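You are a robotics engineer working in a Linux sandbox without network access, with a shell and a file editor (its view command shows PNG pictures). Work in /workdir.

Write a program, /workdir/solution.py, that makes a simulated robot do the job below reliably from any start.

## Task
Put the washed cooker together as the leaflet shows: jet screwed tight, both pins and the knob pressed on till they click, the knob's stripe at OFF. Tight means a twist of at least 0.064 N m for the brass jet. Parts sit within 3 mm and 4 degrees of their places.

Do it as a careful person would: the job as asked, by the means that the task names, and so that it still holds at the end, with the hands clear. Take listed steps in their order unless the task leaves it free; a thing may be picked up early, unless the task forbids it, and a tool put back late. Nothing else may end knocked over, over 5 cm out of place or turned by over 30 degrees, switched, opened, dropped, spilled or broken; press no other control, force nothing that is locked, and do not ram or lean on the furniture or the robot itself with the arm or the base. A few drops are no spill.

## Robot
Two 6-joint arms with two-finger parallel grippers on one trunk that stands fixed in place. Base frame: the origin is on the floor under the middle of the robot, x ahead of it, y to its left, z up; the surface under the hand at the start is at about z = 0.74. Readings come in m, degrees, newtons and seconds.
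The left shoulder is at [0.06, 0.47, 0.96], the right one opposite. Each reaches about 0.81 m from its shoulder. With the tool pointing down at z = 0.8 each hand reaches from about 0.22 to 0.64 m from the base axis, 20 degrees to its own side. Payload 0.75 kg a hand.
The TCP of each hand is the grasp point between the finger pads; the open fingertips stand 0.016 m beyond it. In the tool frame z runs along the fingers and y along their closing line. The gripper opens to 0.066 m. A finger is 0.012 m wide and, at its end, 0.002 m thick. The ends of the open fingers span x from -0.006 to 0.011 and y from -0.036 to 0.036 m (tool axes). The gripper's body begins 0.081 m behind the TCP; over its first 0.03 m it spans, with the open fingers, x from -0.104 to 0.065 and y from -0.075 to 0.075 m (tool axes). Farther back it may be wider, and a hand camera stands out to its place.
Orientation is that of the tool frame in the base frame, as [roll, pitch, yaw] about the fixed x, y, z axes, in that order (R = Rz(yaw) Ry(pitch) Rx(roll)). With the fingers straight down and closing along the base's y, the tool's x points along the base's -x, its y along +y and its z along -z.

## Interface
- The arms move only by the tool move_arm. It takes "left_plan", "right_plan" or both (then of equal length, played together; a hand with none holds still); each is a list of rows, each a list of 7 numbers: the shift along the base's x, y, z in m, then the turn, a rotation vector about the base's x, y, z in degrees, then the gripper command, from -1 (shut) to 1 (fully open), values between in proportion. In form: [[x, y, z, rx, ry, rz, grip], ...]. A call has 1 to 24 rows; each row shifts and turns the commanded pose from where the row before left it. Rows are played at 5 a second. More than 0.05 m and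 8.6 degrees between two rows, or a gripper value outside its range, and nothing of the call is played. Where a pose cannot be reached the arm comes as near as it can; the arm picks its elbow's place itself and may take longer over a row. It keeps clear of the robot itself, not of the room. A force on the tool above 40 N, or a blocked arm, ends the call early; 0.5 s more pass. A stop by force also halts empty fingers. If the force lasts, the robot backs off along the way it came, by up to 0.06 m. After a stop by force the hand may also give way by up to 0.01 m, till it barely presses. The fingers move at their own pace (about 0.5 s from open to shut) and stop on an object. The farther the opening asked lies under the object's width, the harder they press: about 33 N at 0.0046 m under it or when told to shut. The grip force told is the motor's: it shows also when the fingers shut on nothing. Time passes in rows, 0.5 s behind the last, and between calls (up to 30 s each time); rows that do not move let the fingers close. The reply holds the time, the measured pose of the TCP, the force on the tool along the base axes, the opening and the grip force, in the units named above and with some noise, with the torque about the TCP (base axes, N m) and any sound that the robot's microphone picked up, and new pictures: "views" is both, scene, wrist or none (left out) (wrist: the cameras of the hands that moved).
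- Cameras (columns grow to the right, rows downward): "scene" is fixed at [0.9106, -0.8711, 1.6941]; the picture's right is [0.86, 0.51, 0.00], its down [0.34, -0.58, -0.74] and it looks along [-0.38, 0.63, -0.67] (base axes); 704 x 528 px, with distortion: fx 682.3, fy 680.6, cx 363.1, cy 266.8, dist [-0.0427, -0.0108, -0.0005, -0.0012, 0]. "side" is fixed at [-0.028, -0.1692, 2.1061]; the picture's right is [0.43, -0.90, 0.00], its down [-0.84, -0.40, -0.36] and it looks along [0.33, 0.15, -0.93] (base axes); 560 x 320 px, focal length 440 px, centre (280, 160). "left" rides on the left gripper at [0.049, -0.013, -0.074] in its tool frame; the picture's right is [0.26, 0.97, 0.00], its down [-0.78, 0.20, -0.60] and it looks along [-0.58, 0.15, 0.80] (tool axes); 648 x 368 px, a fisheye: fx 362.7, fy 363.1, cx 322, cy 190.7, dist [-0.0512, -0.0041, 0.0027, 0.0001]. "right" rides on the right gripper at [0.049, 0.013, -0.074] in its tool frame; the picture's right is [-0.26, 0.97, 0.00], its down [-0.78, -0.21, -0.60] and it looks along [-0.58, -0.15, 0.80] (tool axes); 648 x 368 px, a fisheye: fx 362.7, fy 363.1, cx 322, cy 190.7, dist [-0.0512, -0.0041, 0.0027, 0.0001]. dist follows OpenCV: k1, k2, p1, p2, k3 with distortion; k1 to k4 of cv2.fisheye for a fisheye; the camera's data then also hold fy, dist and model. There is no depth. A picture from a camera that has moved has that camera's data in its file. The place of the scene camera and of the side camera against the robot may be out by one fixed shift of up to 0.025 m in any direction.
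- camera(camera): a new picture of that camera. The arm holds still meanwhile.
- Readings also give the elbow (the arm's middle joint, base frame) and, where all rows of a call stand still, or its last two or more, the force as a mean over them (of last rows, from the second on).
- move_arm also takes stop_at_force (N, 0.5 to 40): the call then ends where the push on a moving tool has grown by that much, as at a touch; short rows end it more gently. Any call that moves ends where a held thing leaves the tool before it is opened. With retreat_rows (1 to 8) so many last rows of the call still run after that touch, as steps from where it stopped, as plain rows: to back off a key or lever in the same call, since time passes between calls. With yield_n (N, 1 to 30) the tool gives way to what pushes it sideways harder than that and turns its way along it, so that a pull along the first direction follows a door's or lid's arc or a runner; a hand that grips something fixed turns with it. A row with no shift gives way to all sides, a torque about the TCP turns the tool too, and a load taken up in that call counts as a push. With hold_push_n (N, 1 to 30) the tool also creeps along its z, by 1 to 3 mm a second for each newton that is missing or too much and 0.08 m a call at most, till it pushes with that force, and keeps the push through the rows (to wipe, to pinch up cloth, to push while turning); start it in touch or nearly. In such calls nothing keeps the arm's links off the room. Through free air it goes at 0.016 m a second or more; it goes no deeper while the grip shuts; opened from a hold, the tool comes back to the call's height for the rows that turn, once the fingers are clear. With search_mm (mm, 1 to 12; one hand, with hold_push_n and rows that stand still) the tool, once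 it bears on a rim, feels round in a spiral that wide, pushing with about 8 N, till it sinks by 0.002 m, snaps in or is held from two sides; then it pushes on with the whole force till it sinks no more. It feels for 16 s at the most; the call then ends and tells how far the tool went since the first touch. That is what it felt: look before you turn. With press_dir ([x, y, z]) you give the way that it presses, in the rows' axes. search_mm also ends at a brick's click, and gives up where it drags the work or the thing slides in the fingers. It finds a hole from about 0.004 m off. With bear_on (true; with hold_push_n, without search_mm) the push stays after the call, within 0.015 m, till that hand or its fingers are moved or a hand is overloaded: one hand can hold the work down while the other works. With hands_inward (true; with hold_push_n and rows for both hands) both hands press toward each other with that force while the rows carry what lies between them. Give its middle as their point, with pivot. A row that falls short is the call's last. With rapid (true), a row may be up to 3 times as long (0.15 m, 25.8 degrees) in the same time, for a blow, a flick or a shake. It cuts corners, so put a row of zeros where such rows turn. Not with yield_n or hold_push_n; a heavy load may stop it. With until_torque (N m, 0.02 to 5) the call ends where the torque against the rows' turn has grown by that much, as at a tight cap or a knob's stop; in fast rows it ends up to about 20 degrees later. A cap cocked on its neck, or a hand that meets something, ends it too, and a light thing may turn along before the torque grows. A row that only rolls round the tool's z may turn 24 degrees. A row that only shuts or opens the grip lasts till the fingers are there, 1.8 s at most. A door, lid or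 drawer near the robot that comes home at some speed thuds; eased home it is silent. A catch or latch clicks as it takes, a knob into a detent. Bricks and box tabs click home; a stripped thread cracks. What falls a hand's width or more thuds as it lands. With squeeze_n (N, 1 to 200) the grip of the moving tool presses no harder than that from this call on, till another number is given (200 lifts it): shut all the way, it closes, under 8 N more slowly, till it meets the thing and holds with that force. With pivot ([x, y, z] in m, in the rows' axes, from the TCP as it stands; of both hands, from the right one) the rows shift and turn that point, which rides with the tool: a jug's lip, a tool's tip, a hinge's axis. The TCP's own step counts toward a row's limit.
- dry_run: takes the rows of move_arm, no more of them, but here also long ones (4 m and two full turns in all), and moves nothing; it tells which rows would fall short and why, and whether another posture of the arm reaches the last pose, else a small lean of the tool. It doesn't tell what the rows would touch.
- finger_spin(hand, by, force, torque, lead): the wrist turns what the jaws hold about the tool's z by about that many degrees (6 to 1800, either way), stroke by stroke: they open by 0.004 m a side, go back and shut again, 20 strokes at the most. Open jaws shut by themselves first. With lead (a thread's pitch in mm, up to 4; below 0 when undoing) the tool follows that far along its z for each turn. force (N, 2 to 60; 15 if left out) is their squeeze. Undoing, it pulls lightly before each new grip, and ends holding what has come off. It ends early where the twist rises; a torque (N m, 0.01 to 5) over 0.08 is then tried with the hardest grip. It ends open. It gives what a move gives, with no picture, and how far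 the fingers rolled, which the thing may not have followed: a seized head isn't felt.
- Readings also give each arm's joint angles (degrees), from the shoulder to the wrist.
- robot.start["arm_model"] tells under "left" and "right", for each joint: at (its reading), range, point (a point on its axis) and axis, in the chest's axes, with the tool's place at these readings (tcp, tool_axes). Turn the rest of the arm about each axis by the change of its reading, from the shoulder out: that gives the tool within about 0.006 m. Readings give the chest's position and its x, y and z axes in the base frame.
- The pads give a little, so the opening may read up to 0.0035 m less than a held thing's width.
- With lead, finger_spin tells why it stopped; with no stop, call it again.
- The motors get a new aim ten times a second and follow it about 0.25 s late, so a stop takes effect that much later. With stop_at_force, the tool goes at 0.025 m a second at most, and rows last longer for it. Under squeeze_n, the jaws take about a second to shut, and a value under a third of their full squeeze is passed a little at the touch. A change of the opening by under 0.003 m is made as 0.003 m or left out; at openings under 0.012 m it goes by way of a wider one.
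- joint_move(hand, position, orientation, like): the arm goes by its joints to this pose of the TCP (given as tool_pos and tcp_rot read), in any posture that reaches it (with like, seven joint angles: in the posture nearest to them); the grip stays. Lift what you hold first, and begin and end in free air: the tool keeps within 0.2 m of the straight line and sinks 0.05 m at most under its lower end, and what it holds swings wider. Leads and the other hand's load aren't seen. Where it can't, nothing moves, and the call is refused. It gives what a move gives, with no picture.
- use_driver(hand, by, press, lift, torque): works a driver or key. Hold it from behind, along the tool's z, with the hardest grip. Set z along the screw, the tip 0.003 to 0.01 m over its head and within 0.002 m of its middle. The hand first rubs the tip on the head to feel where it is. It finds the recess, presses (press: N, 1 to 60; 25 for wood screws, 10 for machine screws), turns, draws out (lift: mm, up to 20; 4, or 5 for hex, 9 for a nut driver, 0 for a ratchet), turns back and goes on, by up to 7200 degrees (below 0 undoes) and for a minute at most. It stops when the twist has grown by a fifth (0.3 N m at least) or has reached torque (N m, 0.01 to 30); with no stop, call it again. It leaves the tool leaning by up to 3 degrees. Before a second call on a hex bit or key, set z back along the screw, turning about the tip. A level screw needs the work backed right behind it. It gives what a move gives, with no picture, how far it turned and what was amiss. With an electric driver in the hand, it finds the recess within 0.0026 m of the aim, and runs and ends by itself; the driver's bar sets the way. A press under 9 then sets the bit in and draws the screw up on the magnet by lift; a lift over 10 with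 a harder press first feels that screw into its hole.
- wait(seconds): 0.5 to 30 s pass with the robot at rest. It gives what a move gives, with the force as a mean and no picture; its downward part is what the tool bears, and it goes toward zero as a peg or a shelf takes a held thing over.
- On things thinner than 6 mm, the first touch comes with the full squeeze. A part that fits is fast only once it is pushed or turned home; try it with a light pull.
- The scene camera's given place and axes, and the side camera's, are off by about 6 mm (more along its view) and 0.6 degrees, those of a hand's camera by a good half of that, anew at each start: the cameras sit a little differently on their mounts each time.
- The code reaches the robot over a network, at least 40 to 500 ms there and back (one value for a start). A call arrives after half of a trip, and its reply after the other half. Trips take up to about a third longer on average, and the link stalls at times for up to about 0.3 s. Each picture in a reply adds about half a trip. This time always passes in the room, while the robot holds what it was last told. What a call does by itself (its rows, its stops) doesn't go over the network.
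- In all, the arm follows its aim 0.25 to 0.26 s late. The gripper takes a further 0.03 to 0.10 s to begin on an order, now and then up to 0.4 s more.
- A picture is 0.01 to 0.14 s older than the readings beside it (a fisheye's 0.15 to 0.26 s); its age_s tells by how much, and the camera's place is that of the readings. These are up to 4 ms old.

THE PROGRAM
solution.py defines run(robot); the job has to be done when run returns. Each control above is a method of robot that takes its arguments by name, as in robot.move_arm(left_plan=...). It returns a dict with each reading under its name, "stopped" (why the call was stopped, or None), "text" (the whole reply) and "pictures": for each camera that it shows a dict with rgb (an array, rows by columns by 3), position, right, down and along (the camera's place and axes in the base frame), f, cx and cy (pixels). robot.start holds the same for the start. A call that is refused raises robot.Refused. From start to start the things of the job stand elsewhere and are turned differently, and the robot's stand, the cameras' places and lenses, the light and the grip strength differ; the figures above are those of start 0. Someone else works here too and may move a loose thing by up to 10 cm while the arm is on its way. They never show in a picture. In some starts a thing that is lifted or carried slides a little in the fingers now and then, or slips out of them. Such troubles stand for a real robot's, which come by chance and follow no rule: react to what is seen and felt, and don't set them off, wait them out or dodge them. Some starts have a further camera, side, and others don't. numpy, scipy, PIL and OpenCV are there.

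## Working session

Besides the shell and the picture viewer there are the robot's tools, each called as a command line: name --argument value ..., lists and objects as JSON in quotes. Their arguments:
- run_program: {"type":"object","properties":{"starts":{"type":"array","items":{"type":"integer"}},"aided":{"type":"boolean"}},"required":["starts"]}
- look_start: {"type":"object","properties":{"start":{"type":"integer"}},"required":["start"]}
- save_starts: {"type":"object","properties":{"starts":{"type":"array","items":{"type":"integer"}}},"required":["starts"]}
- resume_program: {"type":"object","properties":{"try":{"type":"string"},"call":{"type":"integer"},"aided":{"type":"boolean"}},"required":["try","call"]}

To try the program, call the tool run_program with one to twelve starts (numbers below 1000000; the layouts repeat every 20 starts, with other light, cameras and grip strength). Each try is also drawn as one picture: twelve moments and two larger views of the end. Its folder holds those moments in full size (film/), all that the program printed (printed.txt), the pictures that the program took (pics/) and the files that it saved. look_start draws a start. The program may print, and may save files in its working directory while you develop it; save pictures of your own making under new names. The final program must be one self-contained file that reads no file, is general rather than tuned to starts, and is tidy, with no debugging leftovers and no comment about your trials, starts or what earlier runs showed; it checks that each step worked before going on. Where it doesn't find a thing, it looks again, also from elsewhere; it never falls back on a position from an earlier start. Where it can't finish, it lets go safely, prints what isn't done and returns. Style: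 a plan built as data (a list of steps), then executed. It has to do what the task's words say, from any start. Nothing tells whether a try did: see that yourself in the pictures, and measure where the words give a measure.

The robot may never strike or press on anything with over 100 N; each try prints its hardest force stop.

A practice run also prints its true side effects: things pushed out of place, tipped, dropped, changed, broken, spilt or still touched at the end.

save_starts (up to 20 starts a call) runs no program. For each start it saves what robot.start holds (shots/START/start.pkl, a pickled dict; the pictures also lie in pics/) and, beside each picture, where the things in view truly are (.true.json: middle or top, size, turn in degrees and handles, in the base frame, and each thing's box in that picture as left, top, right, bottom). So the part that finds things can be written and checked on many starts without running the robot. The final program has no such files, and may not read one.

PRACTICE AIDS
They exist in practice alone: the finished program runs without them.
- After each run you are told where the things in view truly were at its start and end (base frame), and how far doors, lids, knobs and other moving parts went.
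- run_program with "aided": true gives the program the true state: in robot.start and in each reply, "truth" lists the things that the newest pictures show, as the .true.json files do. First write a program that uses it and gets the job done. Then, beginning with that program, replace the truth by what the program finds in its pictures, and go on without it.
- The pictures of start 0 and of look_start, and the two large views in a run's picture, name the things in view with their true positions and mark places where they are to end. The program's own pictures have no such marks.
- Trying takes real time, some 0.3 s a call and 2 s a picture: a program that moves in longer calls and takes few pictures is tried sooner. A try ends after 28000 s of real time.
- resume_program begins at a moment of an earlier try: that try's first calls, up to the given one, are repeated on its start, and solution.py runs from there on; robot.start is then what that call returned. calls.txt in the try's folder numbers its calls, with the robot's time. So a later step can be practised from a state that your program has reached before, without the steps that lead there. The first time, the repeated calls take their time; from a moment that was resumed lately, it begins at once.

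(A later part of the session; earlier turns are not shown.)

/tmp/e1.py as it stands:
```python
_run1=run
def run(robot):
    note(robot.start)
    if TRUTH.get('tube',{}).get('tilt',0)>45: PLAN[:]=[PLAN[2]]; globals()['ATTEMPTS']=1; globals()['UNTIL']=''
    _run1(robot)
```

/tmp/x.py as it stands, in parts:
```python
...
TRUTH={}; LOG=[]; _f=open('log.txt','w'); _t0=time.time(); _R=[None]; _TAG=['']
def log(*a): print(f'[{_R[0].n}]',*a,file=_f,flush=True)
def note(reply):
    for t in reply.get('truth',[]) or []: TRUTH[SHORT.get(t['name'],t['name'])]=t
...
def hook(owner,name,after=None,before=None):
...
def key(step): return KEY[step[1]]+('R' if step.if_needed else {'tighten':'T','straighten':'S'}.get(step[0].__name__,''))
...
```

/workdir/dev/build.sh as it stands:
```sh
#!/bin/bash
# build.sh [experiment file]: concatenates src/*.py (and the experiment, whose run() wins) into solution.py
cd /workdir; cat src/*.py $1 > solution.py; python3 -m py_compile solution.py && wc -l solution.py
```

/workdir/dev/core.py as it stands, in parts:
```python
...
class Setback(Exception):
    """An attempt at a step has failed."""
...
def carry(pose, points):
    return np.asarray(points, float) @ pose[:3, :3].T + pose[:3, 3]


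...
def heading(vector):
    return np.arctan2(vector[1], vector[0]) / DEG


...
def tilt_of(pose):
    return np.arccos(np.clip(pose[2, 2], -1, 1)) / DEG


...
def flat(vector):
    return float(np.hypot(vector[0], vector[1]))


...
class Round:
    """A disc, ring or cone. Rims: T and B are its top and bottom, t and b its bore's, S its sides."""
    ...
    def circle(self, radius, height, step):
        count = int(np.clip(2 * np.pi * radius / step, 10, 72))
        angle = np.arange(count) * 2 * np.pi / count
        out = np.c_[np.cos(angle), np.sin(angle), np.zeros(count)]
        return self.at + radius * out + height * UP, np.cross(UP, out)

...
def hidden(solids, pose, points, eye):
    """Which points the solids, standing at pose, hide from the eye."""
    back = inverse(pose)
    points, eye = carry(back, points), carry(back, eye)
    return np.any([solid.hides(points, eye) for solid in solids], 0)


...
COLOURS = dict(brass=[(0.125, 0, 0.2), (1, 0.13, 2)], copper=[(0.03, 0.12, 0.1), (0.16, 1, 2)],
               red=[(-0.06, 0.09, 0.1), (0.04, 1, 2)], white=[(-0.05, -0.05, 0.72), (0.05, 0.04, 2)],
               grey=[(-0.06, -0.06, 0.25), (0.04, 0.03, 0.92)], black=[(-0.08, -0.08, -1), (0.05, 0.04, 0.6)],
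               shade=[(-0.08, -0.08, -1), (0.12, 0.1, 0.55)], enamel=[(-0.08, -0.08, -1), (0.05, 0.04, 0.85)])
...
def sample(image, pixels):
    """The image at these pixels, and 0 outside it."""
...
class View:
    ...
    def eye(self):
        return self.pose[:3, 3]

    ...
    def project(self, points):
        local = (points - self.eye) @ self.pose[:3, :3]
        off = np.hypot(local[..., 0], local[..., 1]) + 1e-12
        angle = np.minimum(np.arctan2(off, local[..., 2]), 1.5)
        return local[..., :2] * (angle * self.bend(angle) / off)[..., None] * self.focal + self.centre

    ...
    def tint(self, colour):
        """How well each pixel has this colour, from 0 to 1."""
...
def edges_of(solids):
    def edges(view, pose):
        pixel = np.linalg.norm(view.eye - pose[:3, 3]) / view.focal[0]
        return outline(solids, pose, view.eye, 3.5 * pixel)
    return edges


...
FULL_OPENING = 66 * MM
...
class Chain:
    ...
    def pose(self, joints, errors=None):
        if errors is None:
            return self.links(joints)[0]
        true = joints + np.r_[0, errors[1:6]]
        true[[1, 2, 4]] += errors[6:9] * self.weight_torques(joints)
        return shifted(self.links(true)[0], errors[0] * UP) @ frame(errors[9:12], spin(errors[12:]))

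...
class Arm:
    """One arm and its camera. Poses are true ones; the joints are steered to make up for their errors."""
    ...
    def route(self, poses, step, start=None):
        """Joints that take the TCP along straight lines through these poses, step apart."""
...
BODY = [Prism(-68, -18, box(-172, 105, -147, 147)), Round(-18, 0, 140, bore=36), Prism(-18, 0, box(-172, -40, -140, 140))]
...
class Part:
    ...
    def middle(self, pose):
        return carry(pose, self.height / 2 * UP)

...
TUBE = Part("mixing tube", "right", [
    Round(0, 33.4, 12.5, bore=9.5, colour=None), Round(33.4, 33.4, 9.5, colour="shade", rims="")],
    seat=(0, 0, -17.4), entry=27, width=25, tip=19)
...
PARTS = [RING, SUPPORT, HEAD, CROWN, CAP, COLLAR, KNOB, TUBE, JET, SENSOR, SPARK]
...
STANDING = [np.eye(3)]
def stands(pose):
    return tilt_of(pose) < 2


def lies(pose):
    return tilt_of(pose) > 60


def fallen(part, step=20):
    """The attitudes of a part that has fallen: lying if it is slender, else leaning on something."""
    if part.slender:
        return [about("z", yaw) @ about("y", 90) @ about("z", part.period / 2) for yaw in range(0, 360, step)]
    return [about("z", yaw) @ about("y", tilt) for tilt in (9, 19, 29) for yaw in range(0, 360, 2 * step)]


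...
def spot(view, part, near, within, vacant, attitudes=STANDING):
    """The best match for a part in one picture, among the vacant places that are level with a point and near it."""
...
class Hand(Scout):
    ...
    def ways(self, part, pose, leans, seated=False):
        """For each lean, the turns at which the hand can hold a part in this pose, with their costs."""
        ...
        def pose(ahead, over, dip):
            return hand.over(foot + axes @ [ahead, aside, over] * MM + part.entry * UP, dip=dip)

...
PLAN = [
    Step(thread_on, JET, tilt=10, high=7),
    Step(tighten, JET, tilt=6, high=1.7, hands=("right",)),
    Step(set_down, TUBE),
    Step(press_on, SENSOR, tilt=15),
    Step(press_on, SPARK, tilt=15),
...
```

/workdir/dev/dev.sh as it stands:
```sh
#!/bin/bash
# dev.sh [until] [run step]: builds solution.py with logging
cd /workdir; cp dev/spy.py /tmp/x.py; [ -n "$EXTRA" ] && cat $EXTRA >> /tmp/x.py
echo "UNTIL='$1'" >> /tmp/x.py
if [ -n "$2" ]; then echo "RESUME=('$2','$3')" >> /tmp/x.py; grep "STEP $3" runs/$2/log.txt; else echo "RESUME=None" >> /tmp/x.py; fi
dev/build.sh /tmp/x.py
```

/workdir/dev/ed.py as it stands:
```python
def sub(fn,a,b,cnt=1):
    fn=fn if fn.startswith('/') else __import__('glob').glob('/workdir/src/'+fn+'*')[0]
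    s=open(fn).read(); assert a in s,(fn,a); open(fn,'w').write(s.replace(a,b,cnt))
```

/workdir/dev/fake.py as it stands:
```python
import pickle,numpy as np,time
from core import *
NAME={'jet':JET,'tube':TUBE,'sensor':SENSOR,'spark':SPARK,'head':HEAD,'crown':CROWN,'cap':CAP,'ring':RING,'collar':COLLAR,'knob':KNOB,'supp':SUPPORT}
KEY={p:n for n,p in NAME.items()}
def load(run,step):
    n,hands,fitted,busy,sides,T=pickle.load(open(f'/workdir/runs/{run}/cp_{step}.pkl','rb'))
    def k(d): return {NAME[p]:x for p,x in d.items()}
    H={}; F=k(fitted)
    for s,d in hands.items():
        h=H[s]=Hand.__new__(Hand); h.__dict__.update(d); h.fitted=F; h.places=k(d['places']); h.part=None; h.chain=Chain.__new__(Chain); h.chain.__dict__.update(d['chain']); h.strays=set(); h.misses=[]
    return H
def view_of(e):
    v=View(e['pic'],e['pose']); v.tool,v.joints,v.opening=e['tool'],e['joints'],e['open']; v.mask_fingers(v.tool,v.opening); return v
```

```bash
cd /workdir/dev; python3 - <<EOF
import pickle,glob,cv2,numpy as np
from fake import *
L=pickle.load(open('/workdir/runs/039_start37/log.pkl','rb'))
es=[e for e in L if e['side']=='right' and e['n']>74]
ims=[]
for e in es:
    v=view_of(e); im=v.rgb.copy()
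    for p in ([0.1836,-0.1547,0.76],[0.666,-0.432,0.752]):
        c=v.project(np.array(p)).astype(int); cv2.circle(im,tuple(c.tolist()),32,(255,0,0),1)
    ims.append(im)
print(len(ims))
cv2.imwrite('/workdir/tmp/a.png',np.vstack([np.hstack(ims[i:i+2]) for i in range(0,4,2)])[...,::-1])
EOF
```

```text
4
```

View /workdir/tmp/a.png

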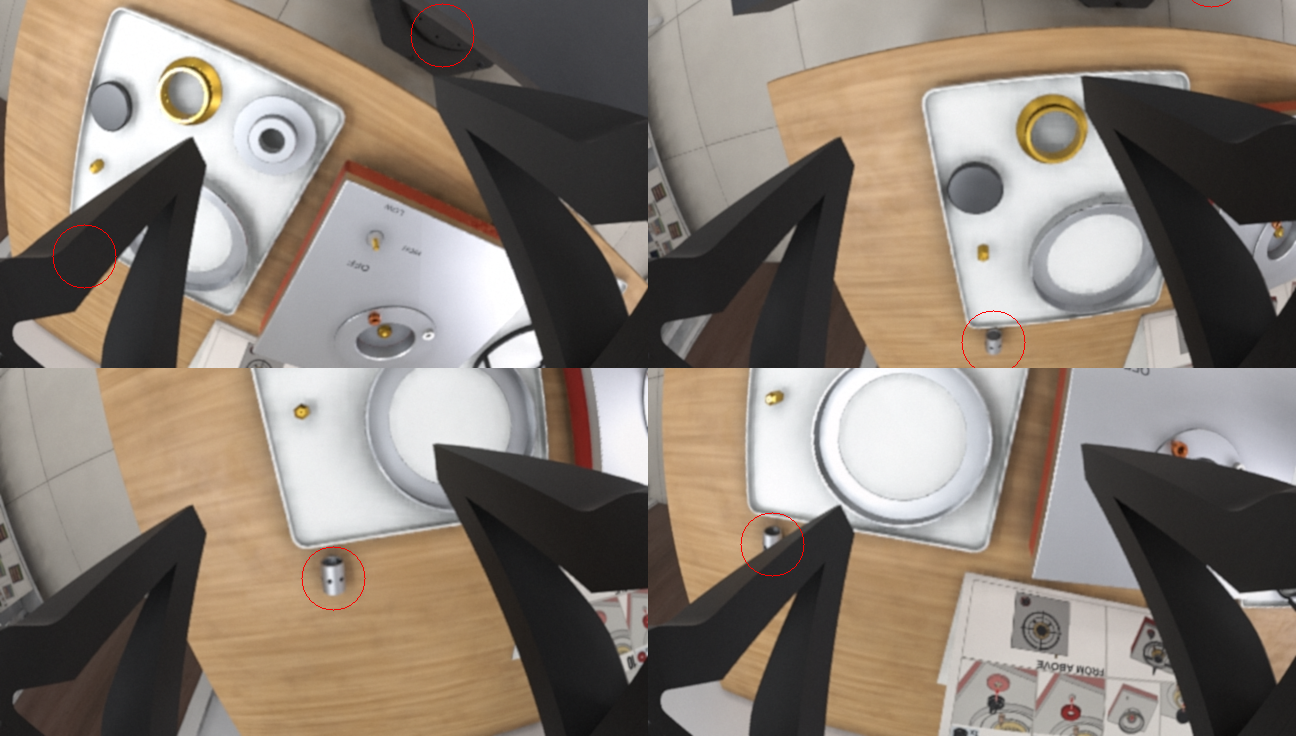

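```bash
cd /workdir/dev; python3 - <<'EOF'
from ed import sub
sub('c_','''               shade=[(-0.08, -0.08, -1), (0.12, 0.1, 0.55)], enamel=[(-0.08, -0.08, -1), (0.05, 0.04, 0.85)])''',
'''               shade=[(-0.08, -0.08, -1), (0.12, 0.1, 0.55)], enamel=[(-0.08, -0.08, -1), (0.05, 0.04, 0.85)],
               steel=[(-0.08, -0.08, 0.15), (0.08, 0.05, 2)])''')
sub('c_','''        """For each shift of the solids: how well the picture has their colours."""
        found, shown = 0, 1e-3
        for solid in solids:
            if solid.colour:''','''        """For each shift of the solids: how well the picture has their colours.

        An upright steel wall has none of its own, as it mirrors what is round it.
        """
        found, shown = 0, 1e-3
        for solid in solids:
            colour = solid.colour or ("steel" if lies(pose) else None)
            if colour:''')
sub('c_','sample(self.tint(solid.colour), pixels)','sample(self.tint(colour), pixels)')
sub('h_','''        vacant &= (abs(points[:, 0] - 0.49) < 0.31) & (abs(points[:, 1]) < 0.62)''','''        vacant &= (abs(points[:, 0] - 0.49) < 0.31) & (abs(points[:, 1]) < 0.62) & (np.hypot(*points.T[:2]) > 0.28)''')
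EOF
cat ../src/*.py > core.py; python3 - <<'EOF'
import pickle,glob,cv2,numpy as np
from fake import *
np.set_printoptions(suppress=True,precision=1)
L=pickle.load(open('/workdir/runs/039_start37/log.pkl','rb'))
H=load('039_start37','tube'); h=H['right']; h.places.pop(TUBE)
views=[view_of(e) for e in L if e['side']=='right' and e['n']>74]
for v in views: v.blockers=[(BODY,h.cooker)]
for att in (STANDING,fallen(TUBE,30)):
    t=time.time()
    for v in views:
        f=spot(v,TUBE,np.r_[0.5,-0.3,TUBE.stands],0.35,h.vacant,att)
        print(len(att),round(f.merit,2),round(f.share,2),TUBE.middle(f.pose)*1e3,round(heading(f.pose[:3,2])),round(tilt_of(f.pose)))
    print(time.time()-t)
EOF
```

```text
1 0.2 0.2 [ 234.1 -180.1  760.8] -6 0
1 0.26 0.26 [ 237.4 -235.9  760.7] -176 0
1 0.25 0.27 [ 482.3 -191.6  760.9] -62 0
1 0.2 0.2 [ 542.9 -176.1  760.2] -66 0
1.164008378982544
12 0.61 0.61 [ 195.9 -199.3  755.3] -44 93
12 0.74 0.74 [ 232.6 -198.6  756.9] -180 91
12 0.54 0.54 [ 602.6 -349.   756.7] -34 89
12 0.65 0.72 [ 470.2 -170.2  756.2] -89 94
7.379584312438965
```

```bash
cd /workdir/dev; cat > drw.py <<'EOF'
import cv2,numpy as np
from core import *
def crop(v,part,pose,half=40,z=5,txt='',solids=None):
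    c=v.project(part.middle(pose)).astype(int)
    im=np.pad(v.rgb,((300,300),(300,300),(0,0)))[c[1]+300-half:c[1]+300+half,c[0]+300-half:c[0]+300+half]
    if im.shape[:2]!=(2*half,2*half): im=np.zeros((2*half,2*half,3),np.uint8)
    im=cv2.resize(im,None,fx=z,fy=z,interpolation=cv2.INTER_CUBIC)
    pts,_=edges_of(solids or part.solids)(v,pose)
    for p in v.project(carry(pose,pts)):
        q=((p-c+half+0.5)*z-0.5).astype(int); cv2.circle(im,tuple(q.tolist()),1,(255,0,0),-1)
    cv2.putText(im,txt,(3,14),0,0.45,(0,0,255),1)
    return im
def save(ims,cols=4,fn='/workdir/tmp/a.png'):
    ims=list(ims)
    while len(ims)%cols: ims.append(ims[0]*0)
    cv2.imwrite(fn,np.vstack([np.hstack(ims[i:i+cols]) for i in range(0,len(ims),cols)])[...,::-1])
EOF
python3 - <<'EOF'
import pickle,glob,cv2,numpy as np
from fake import *
from drw import *
np.set_printoptions(suppress=True,precision=1)
L=pickle.load(open('/workdir/runs/039_start37/log.pkl','rb'))
H=load('039_start37','tube'); h=H['right']; h.places.pop(TUBE)
views=[view_of(e) for e in L if e['side']=='right' and e['n']>74]
for v in views: v.blockers=[(BODY,h.cooker)]
ims=[]
for v in views:
    f=spot(v,TUBE,np.r_[0.5,-0.3,TUBE.stands],0.35,h.vacant,fallen(TUBE,30)); ims.append(crop(v,TUBE,f.pose,32,5,f'{f.merit:.2f}'))
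for v in views:
    f=spot(v,TUBE,np.r_[0.664,-0.432,TUBE.stands],0.015,h.vacant,fallen(TUBE,30)); ims.append(crop(v,TUBE,f.pose,32,5,f'{f.merit:.2f} {f.share:.2f} {f.expected}'))
    print(TUBE.middle(f.pose)*1e3,heading(f.pose[:3,2]))
save(ims)
EOF
```

```text
[ 664.  -432.   760.7] 0.0
[ 653.9 -431.9  757.1] 170.99707338444634
[ 662.1 -438.   754.6] 79.56220332557466
[ 660.7 -432.1  755. ] 159.92989828456513
```

View /workdir/tmp/a.png

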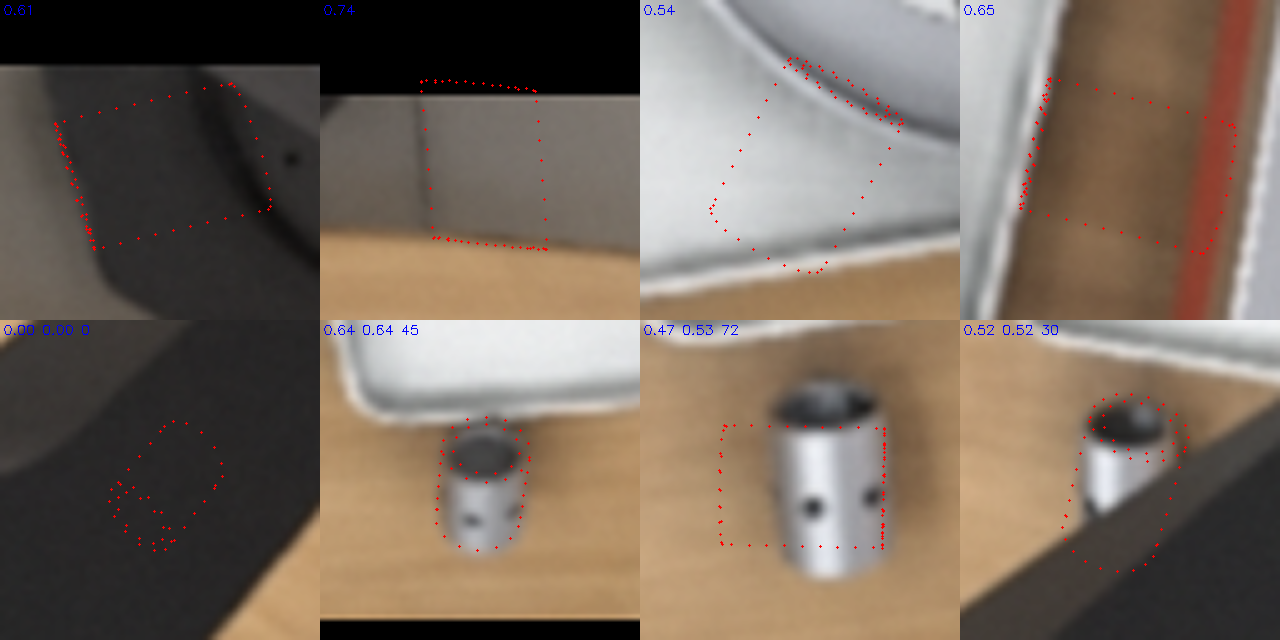

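```bash
cd /workdir/dev; python3 - <<'EOF'
from ed import sub
sub('c_',''', enamel=[(-0.08, -0.08, -1), (0.05, 0.04, 0.85)],
               steel=[(-0.08, -0.08, 0.15), (0.08, 0.05, 2)])''',''', enamel=[(-0.08, -0.08, -1), (0.05, 0.04, 0.85)])''')
sub('c_','''        """For each shift of the solids: how well the picture has their colours.

        An upright steel wall has none of its own, as it mirrors what is round it.
        """
        found, shown = 0, 1e-3
        for solid in solids:
            colour = solid.colour or ("steel" if lies(pose) else None)
            if colour:''','''        """For each shift of the solids: how well the picture has their colours."""
        found, shown = 0, 1e-3
        for solid in solids:
            if solid.colour:''')
sub('c_','sample(self.tint(colour), pixels)','sample(self.tint(solid.colour), pixels)')
sub('c_','''    def tint(self, colour):
        """How well each pixel has this colour, from 0 to 1."""
        if colour not in self.maps:
            red, green, blue = self.image.transpose(2, 0, 1)
            total = red + green + blue + 20
            tones = np.dstack([(green - blue) / total, (red - green) / total, total / np.percentile(total, 90)])
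            low, high = np.array(COLOURS[colour])
            inside = np.minimum(tones - low, high - tones) / [0.03, 0.03, 0.2] + 0.5
            self.maps[colour] = (np.clip(inside, 0, 1).prod(2) * self.free).astype(np.float32)
        return self.maps[colour]
''','''    def hue(self, colour):
        red, green, blue = self.image.transpose(2, 0, 1)
        total = red + green + blue + 20
        tones = np.dstack([(green - blue) / total, (red - green) / total, total / np.percentile(total, 90)])
        low, high = np.array(COLOURS[colour])
        return np.clip(np.minimum(tones - low, high - tones) / [0.03, 0.03, 0.2] + 0.5, 0, 1).prod(2)

    def dots(self):
        """How clearly each pixel has a small dark spot beside it."""
        found = 0
        for blur in (1.3, 2.6):
            smooth = cv2.GaussianBlur(np.log(self.image.mean(2) + 30), (0, 0), blur)
            xx, yy, xy = (cv2.Sobel(smooth, -1, *order) for order in ((2, 0), (0, 2), (1, 1)))
            found = np.maximum(found, (xx + yy - np.hypot(xx - yy, 2 * xy)) * blur ** 2)
        return cv2.dilate(np.clip(2.5 * found - 0.4, 0, 1) * cv2.erode(self.free, np.ones((7, 7))), np.ones((15, 15)))

    def tint(self, colour):
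        """How well each pixel has this colour, from 0 to 1."""
        if colour not in self.maps:
            self.maps[colour] = ((self.dots() if colour == "dotted" else self.hue(colour)) * self.free).astype(np.float32)
        return self.maps[colour]
''')
sub('b_','''    seen = ~hidden(solids, np.eye(4), points, eye)
    return points[seen], ways[seen]''','''    seen = np.flatnonzero(~hidden(solids, np.eye(4), points, eye))
    if lies(pose):      # rims that are seen edge-on would count many times over
        cells = np.round(points[seen] @ np.linalg.svd(eye[None])[2][1:].T / step)
        seen = seen[np.unique(cells, axis=0, return_index=True)[1]]
    return points[seen], ways[seen]''')
sub('f_zfind','''def stands(pose):
    return tilt_of(pose) < 2


def lies(pose):
    return tilt_of(pose) > 60


''','')
sub('a_','''def wrap(degrees''','''def stands(pose):
    return tilt_of(pose) < 2


def lies(pose):
    return tilt_of(pose) > 60


def wrap(degrees''')
sub('e_','''    Round(0, 33.4, 12.5, bore=9.5, colour=None), Round(33.4, 33.4, 9.5, colour="shade", rims="")],''','''    Round(0, 33.4, 12.5, bore=9.5, colour=None), Round(33.4, 33.4, 9.5, colour="shade", rims=""),
    Round(16, 17.4, 12.5, bore=12.4, colour="dotted", rims="")],''')
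EOF
cat ../src/*.py > core.py; python3 - <<'EOF'
import pickle,glob,cv2,numpy as np
from fake import *
from drw import *
np.set_printoptions(suppress=True,precision=1)
L=pickle.load(open('/workdir/runs/039_start37/log.pkl','rb'))
H=load('039_start37','tube'); h=H['right']; h.places.pop(TUBE)
views=[view_of(e) for e in L if e['side']=='right' and e['n']>74]
for v in views: v.blockers=[(BODY,h.cooker)]
ims=[]
for v in views:
    f=spot(v,TUBE,np.r_[0.5,-0.3,TUBE.stands],0.35,h.vacant,fallen(TUBE,30)); ims.append(crop(v,TUBE,f.pose,32,5,f'{f.merit:.2f} {f.share:.2f}'))
for v in views:
    f=spot(v,TUBE,np.r_[0.664,-0.432,TUBE.stands],0.015,h.vacant,fallen(TUBE,30)); ims.append(crop(v,TUBE,f.pose,32,5,f'{f.merit:.2f} {f.share:.2f} {f.expected}'))
    print(TUBE.middle(f.pose)*1e3,heading(f.pose[:3,2]))
for v in views[1:3]:
    im=(v.rgb*0.5+v.tint('dotted')[...,None]*[127,0,0]).astype(np.uint8); ims+= [im[48:,:320],im[48:,320:640]]
save(ims)
EOF
```

```text
[ 664.  -432.   760.7] 0.0
[ 656.1 -432.2  755.1] 171.0251359187707
[ 659.5 -428.5  756.4] -179.62991973237538
[ 651.5 -426.9  754.2] -6.710578952037045
```

View /workdir/tmp/a.png

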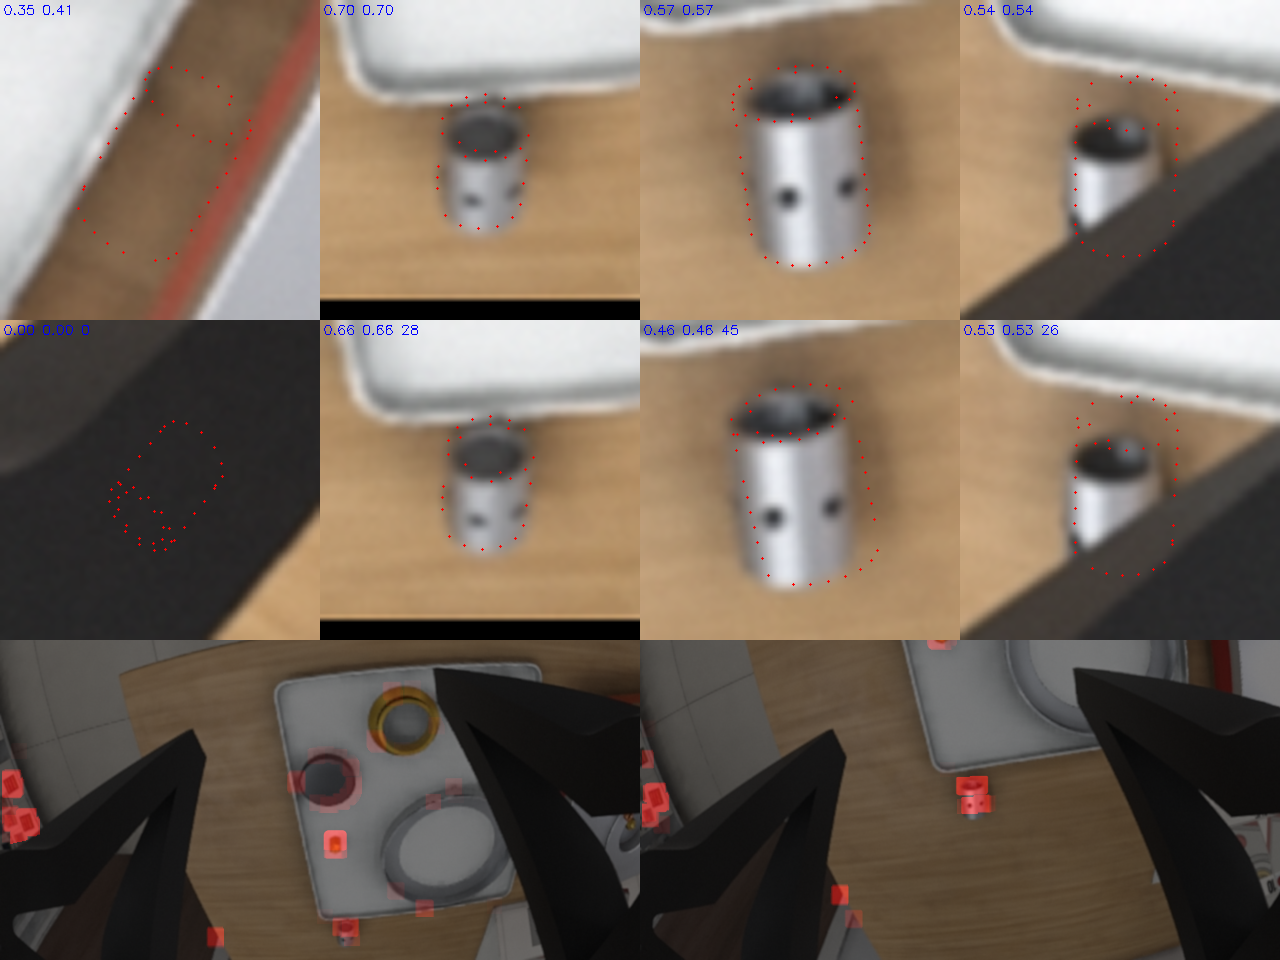

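```bash
cd /workdir/dev; python3 - <<'EOF'
import pickle,glob,cv2,numpy as np
from fake import *
from drw import *
np.set_printoptions(suppress=True,precision=1)
for d in sorted(glob.glob('/workdir/runs/037*'))+['/workdir/runs/039_start30']:
    run=d.split('/')[-1]
    L=pickle.load(open(d+'/log.pkl','rb'))
    es=[e for e in L if e['step']=='tube' and e['tag']=='find']
    if not es: continue
    e=es[-1]; v=view_of(e); h=load(run,'jet')['right']; p=h.places.pop(TUBE)
    f=spot(v,TUBE,p[:3,3],0.03,h.vacant); g=spot(v,TUBE,p[:3,3],0.03,h.vacant,fallen(TUBE))
    vs=[view_of(x) for x in L if x['tag']=='survey' and x['side']=='right']
    for x in vs: x.blockers=[(BODY,h.cooker)]
    fs=[spot(x,TUBE,np.r_[0.5,-0.3,TUBE.stands],0.35,h.vacant) for x in vs]
    print(run[-7:],f'{f.merit:.2f} {f.share:.2f} lying {g.merit:.2f}',[f"{x.merit:.2f}{'' if flat(x.pose[:3,3]-f.pose[:3,3])<0.012 else 'F'}" for x in fs])
EOF
cat > /workdir/dev/drops.py <<'EOF'

# ---- dev only: deliberate drops
START=int(_os.getcwd().split('start')[-1]); _rng=np.random.default_rng(START+1); DROPS={}
_play=Arm.play
def _dropplay(h,route,*a,**k):
    p=getattr(h,'part',None)
    if p and _TAG[0] in('bring',) and len(route)>8 and DROPS.get(KEY[p]):
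        fr=DROPS[KEY[p]].pop(0); cut=max(1,int(fr*len(route)))
        _play(h,route[:cut]); g=h.grip; h.grip=min(p.width+0.014,FULL_OPENING); _play(h,[h.goal]*4); h.grip=g; _play(h,[h.goal]*6)
        log('  DROP',KEY[p],fr,h.foot*1e3); raise Setback('dropped')
    return _play(h,route,*a,**k)
Arm.play=_dropplay
hook(Hand,'bring')
hook(Hand,'find',None,lambda h,p: log('  truth',{k:v for k,v in TRUTH.get(KEY[p],{}).items() if k in('centre','yaw','tilt','foot_top_z')}))
_run1=run
def run(robot):
    note(robot.start); globals()['UNTIL']=''
    steps,drops=SCEN.get(START,(None,{}))
    if steps: PLAN[:]=[s for s in PLAN if key(s) in steps.split()]
    DROPS.update({k:list(v) for k,v in drops.items()}); globals()['ATTEMPTS']=TRIES
    _run1(robot)
EOF
cd /workdir; (cat dev/drops.py; cat <<'EOF'
TRIES=3
SCEN={37:('tube',{}),41:('collar knob',{'collar':[0.3],'knob':[0.15]}),42:('head crown',{'head':[0.3],'crown':[0.5]})}
EOF
) > /tmp/e1.py; EXTRA=/tmp/e1.py dev/dev.sh
```

```text
start20 0.58 0.63 lying 0.35 ['0.33F', '0.59', '0.59', '0.69']
start21 0.63 0.74 lying 0.33 ['0.26F', '0.65', '0.75', '0.63']
start24 0.64 0.64 lying 0.34 ['0.34F', '0.62', '0.69', '0.79']
start25 0.79 0.79 lying 0.35 ['0.55F', '0.75', '0.83', '0.17F', '0.37F', '0.20F', '0.28F', '0.17F', '0.28F', '0.21F', '0.34F', '0.29F', '0.24F', '0.18F', '0.27F', '0.18F', '0.26F', '0.22F', '0.31F', '0.20F']
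start26 0.61 0.69 lying 0.32 ['0.52F', '0.73', '0.71', '0.80']
start27 0.61 0.66 lying 0.29 ['0.34F', '0.58', '0.71', '0.79']
start28 0.05 0.14 lying 0.25 ['0.34F', '0.51F', '0.50F', '0.68F']
start29 0.56 0.61 lying 0.29 ['0.65', '0.61', '0.85', '0.26F']
start30 0.59 0.61 lying 0.31 ['0.21F', '0.65', '0.81', '0.89']
start31 0.57 0.66 lying 0.27 ['0.36F', '0.51', '0.49', '0.63']
start32 0.56 0.58 lying 0.29 ['0.36F', '0.55', '0.63', '0.75']
start38 0.54 0.59 lying 0.26 ['0.49F', '0.50', '0.62', '0.62', '0.32F', '0.25F', '0.19F', '0.24F', '0.34F', '0.19F', '0.25F', '0.25F']
start30 0.62 0.64 lying 0.32 ['0.40F', '0.61', '0.73', '0.86']
1978 solution.py
```

```bash
cd /workdir/dev; cat > m1.py <<'EOF'
import pickle,glob,cv2,numpy as np,sys
from fake import *
from multiprocessing import Pool
def one(d):
    run=d.split('/')[-1]; out=[]
    L=pickle.load(open(d+'/log.pkl','rb')); H=load(run,'jet')
    for i,e in enumerate(L):
        if e['tag']!='find' or e['step'] not in NAME or L[min(i+1,len(L)-1)]['tag']!='pick': continue
        p=NAME[e['step']]; h=H[e['side']]; v=view_of(e); pose=L[i+1]['places'].get(e['step'])
        if pose is None: continue
        anyv=lambda part,pts:np.ones(len(pts),bool)
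        f=spot(v,p,pose[:3,3],0.03,anyv); out.append((e['step'],'T',f.merit))
        out.append((e['step'],'Tf',spot(v,p,pose[:3,3],0.03,anyv,fallen(p)).merit/f.merit))
        for q in PARTS:
            if q.side==p.side and q is not p and hash((run,i,q.name))%3==0:
                far=lambda part,pts:np.linalg.norm((pts-H[e['side']].places.get(q,np.eye(4))[:3,3])[:,:2],axis=1)>0.03
                near=np.r_[pose[:2,3]+np.random.randn(2)*0.02,q.stands]
                out.append((KEY[q],'F',spot(v,q,near,0.03,far).merit)); out.append((KEY[q],'Ff',spot(v,q,near,0.03,far,fallen(q)).merit))
    return out
if __name__=='__main__':
    R=sum(Pool(4).map(one,sorted(glob.glob('/workdir/runs/037*'))),[])
    for n in NAME:
        g=lambda k:np.sort([m for a,b,m in R if a==n and b==k])
        print(n,'T',np.round(g('T')[[0,1,len(g('T'))//2]],2),'fallen/T',np.round(g('Tf')[-2:],2),'F',np.round(g('F')[-3:],2),'Ff',np.round(g('Ff')[-3:],2))
EOF
nproc; time OMP_NUM_THREADS=1 python3 m1.py
```

```text
2
jet T [0.7  0.78 0.86] fallen/T [0.5  0.75] F [0.36 0.36 0.42] Ff [0.43 0.46 0.6 ]
tube T [0.54 0.56 0.6 ] fallen/T [0.58 0.73] F [0.4 0.4 0.4] Ff [0.38 0.38 0.46]
sensor T [0.73 0.76 0.79] fallen/T [0.39 0.41] F [0.15 0.16 0.2 ] Ff [0.17 0.17 0.18]
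spark T [0.72 0.79 0.84] fallen/T [0.47 0.48] F [0.37 0.38 0.39] Ff [0.38 0.38 0.42]
head T [0.71 0.71 0.76] fallen/T [1.   1.01] F [0.21 0.22 0.22] Ff [0.36 0.36 0.4 ]
crown T [0.85 0.87 0.89] fallen/T [1.   1.04] F [0.08 0.09 0.1 ] Ff [0.1  0.11 0.21]
cap T [0.78 0.8  0.83] fallen/T [1.03 1.03] F [0.3  0.35 0.39] Ff [0.46 0.48 0.48]
ring T [0.52 0.63 0.71] fallen/T [1.02 1.13] F [0.12 0.13 0.16] Ff [0.18 0.19 0.19]
collar T [0.77 0.78 0.82] fallen/T [1.01 1.01] F [0.08 0.08 0.08] Ff [0.11 0.12 0.12]
knob T [0.69 0.69 0.77] fallen/T [1.03 1.06] F [0.17 0.18 0.18] Ff [0.24 0.24 0.29]
supp T [0.7  0.71 0.75] fallen/T [0.78 0.79] F [0.1  0.1  0.12] Ff [0.17 0.19 0.19]
real	4m37.449s
user	8m18.981s
sys	0m20.408s
```

```bash
cd /workdir/dev; python3 - <<'EOF'
from ed import sub
sub('h_','''if fit.merit > 0.5 and flat''','''if fit.merit > CONVINCING and flat''')
sub('h_','''if fit.merit <= 0.5:''','''if fit.merit <= CONVINCING:''')
sub('h_','''CLOSE_SEARCH = (8, 6, 4, 3, 2, 2)
''','''CLOSE_SEARCH = (8, 6, 4, 3, 2, 2)
CONVINCING = 0.46       # the merit from which a fit in a close picture is believed
''')
EOF
cd /workdir; EXTRA=/tmp/e1.py dev/dev.sh
```

```text
1979 solution.py
```

run_program --starts '[37,41,42]' --aided true

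```text
start 37: the program ran to its end; ended at 344 s after 170 calls; force stops 0; side effects: none; picture: runs/040_start37/film.png
truly, at the start (base frame, m): spare cooker body middle [0.471, -0.024, 0.785], turned -86.0 degrees; mixing tube middle [0.661, -0.437, 0.752], turned 84.0 degrees; burner head middle [0.352, -0.244, 0.755], turned -90.0 degrees; brass burner crown middle [0.352, -0.346, 0.754], turned -90.0 degrees; burner cap middle [0.405, -0.431, 0.751], turned -90.0 degrees; drip ring middle [0.522, -0.294, 0.753], turned -90.0 degrees; spare pan support middle [0.508, 0.302, 0.774], turned -83.0 degrees; knob collar middle [0.338, 0.366, 0.748], turned -38.0 degrees; brass jet middle [0.49, -0.433, 0.754], turned 90.0 degrees; spare cooker knob middle [0.317, 0.296, 0.756], turned -173.0 degrees; spark pin middle [0.349, 0.187, 0.765], turned 97.0 degrees; flame sensor middle [0.344, 0.227, 0.765], turned 97.0 degrees; pin block middle [0.346, 0.207, 0.75], turned -83.0 degrees; pan support tray middle [0.454, 0.296, 0.747], turned -83.0 degrees; burner tray middle [0.46, -0.33, 0.747], turned -90.0 degrees
truly, at the end (base frame, m): 
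The cooker is put together.

start 41: the program ran to its end; ended at 490 s after 227 calls; force stops 0; side effects: none; picture: runs/040_start41/film.png
truly, at the start (base frame, m): spare cooker body middle [0.49, 0.025, 0.785], turned -90.0 degrees; mixing tube middle [0.656, -0.379, 0.761], turned 32.0 degrees; burner head middle [0.409, -0.191, 0.755], turned -91.0 degrees; brass burner crown middle [0.407, -0.293, 0.754], turned -91.0 degrees; burner cap middle [0.459, -0.379, 0.751], turned -91.0 degrees; drip ring middle [0.578, -0.243, 0.753], turned -91.0 degrees; spare pan support middle [0.531, 0.356, 0.774], turned 14.0 degrees; knob collar middle [0.373, 0.41, 0.748], turned -88.0 degrees; brass jet middle [0.544, -0.382, 0.754], turned 89.0 degrees; spare cooker knob middle [0.376, 0.336, 0.756], turned -88.0 degrees; spark pin middle [0.38, 0.227, 0.765], turned 92.0 degrees; flame sensor middle [0.379, 0.267, 0.765], turned 92.0 degrees; pin block middle [0.38, 0.247, 0.75], turned -88.0 degrees; burner tray middle [0.516, -0.279, 0.747], turned -91.0 degrees; pan support tray middle [0.494, 0.327, 0.747], turned -88.0 degrees
truly, at the end (base frame, m): spare cooker body middle [0.49, 0.025, 0.785], turned -90.0 degrees; mixing tube middle [0.656, -0.379, 0.761], turned 32.0 degrees; burner head middle [0.409, -0.191, 0.755], turned -91.0 degrees; brass burner crown middle [0.407, -0.293, 0.754], turned -91.0 degrees; burner cap middle [0.459, -0.379, 0.751], turned -91.0 degrees; drip ring middle [0.578, -0.243, 0.753], turned -91.0 degrees; spare pan support middle [0.531, 0.356, 0.774], turned 14.0 degrees; knob collar middle [0.379, 0.264, 0.76], turned -90.0 degrees; brass jet middle [0.544, -0.382, 0.754], turned 89.0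 degrees; spare cooker knob middle [0.376, 0.336, 0.756], turned -88.0 degrees; spark pin middle [0.38, 0.227, 0.765], turned 92.0 degrees; flame sensor middle [0.375, 0.261, 0.766], turned 97.0 degrees; pin block middle [0.38, 0.247, 0.75], turned -88.0 degrees; pan support tray middle [0.494, 0.327, 0.747], turned -88.0 degrees; burner tray middle [0.516, -0.279, 0.747], turned -91.0 degrees
knob collar: dropped
knob collar: the knob collar is not to be seen
knob collar: the knob collar is not to be seen
Not done: knob collar (set down), knob (press on).

start 42: the program ran to its end; ended at 567 s after 281 calls; force stops 0; side effects: none; picture: runs/040_start42/film.png
truly, at the start (base frame, m): spare cooker body middle [0.41, -0.058, 0.785], turned -90.0 degrees; mixing tube middle [0.52, -0.479, 0.761], turned -89.0 degrees; burner head middle [0.299, -0.293, 0.755], turned -89.0 degrees; brass burner crown middle [0.3, -0.395, 0.754], turned -89.0 degrees; burner cap middle [0.355, -0.48, 0.751], turned -89.0 degrees; drip ring middle [0.47, -0.341, 0.753], turned -89.0 degrees; spare pan support middle [0.446, 0.259, 0.774], turned 165.0 degrees; knob collar middle [0.283, 0.327, 0.748], turned -89.0 degrees; brass jet middle [0.44, -0.48, 0.754], turned 91.0 degrees; spare cooker knob middle [0.284, 0.253, 0.756], turned -89.0 degrees; spark pin middle [0.286, 0.144, 0.765], turned 91.0 degrees; flame sensor middle [0.285, 0.184, 0.765], turned 91.0 degrees; pin block middle [0.285, 0.164, 0.75], turned -89.0 degrees; pan support tray middle [0.402, 0.24, 0.747], turned -89.0 degrees; burner tray middle [0.408, -0.378, 0.747], turned -89.0 degrees
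truly, at the end (base frame, m): spare cooker body middle [0.41, -0.058, 0.785], turned -90.0 degrees; mixing tube middle [0.52, -0.479, 0.761], turned -89.0 degrees; burner head middle [0.435, -0.057, 0.818], turned -130.0 degrees; brass burner crown middle [0.363, -0.221, 0.778], turned -22.0 degrees; burner cap middle [0.355, -0.48, 0.751], turned -89.0 degrees; drip ring middle [0.47, -0.341, 0.753], turned -89.0 degrees; spare pan support middle [0.446, 0.259, 0.774], turned 165.0 degrees; knob collar middle [0.283, 0.327, 0.748], turned -89.0 degrees; brass jet middle [0.44, -0.48, 0.754], turned 91.0 degrees; spare cooker knob middle [0.284, 0.253, 0.756], turned -89.0 degrees; spark pin middle [0.286, 0.144, 0.765], turned 91.0 degrees; flame sensor middle [0.285, 0.184, 0.765], turned 91.0 degrees; burner tray middle [0.408, -0.378, 0.747], turned -89.0 degrees; pan support tray middle [0.402, 0.24, 0.747], turned -89.0 degrees; pin block middle [0.285, 0.164, 0.75], turned -89.0 degrees; blue t-shirt middle [0.463, 0.699, 0.772], its own corners (two of the hem, then the upper outer ends) [[0.384, 0.695, 0.741], [0.456, 0.703, 0.741], [0.512, 0.601, 0.741], [0.408, 0.776, 0.741]], the middle of its top edge [0.547, 0.677, 0.745], 20% lying open
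burner head: dropped
burner crown: dropped
burner crown: the burner crown is not to be seen
burner crown: the burner crown is not to be seen
Not done: burner crown (set down).
```

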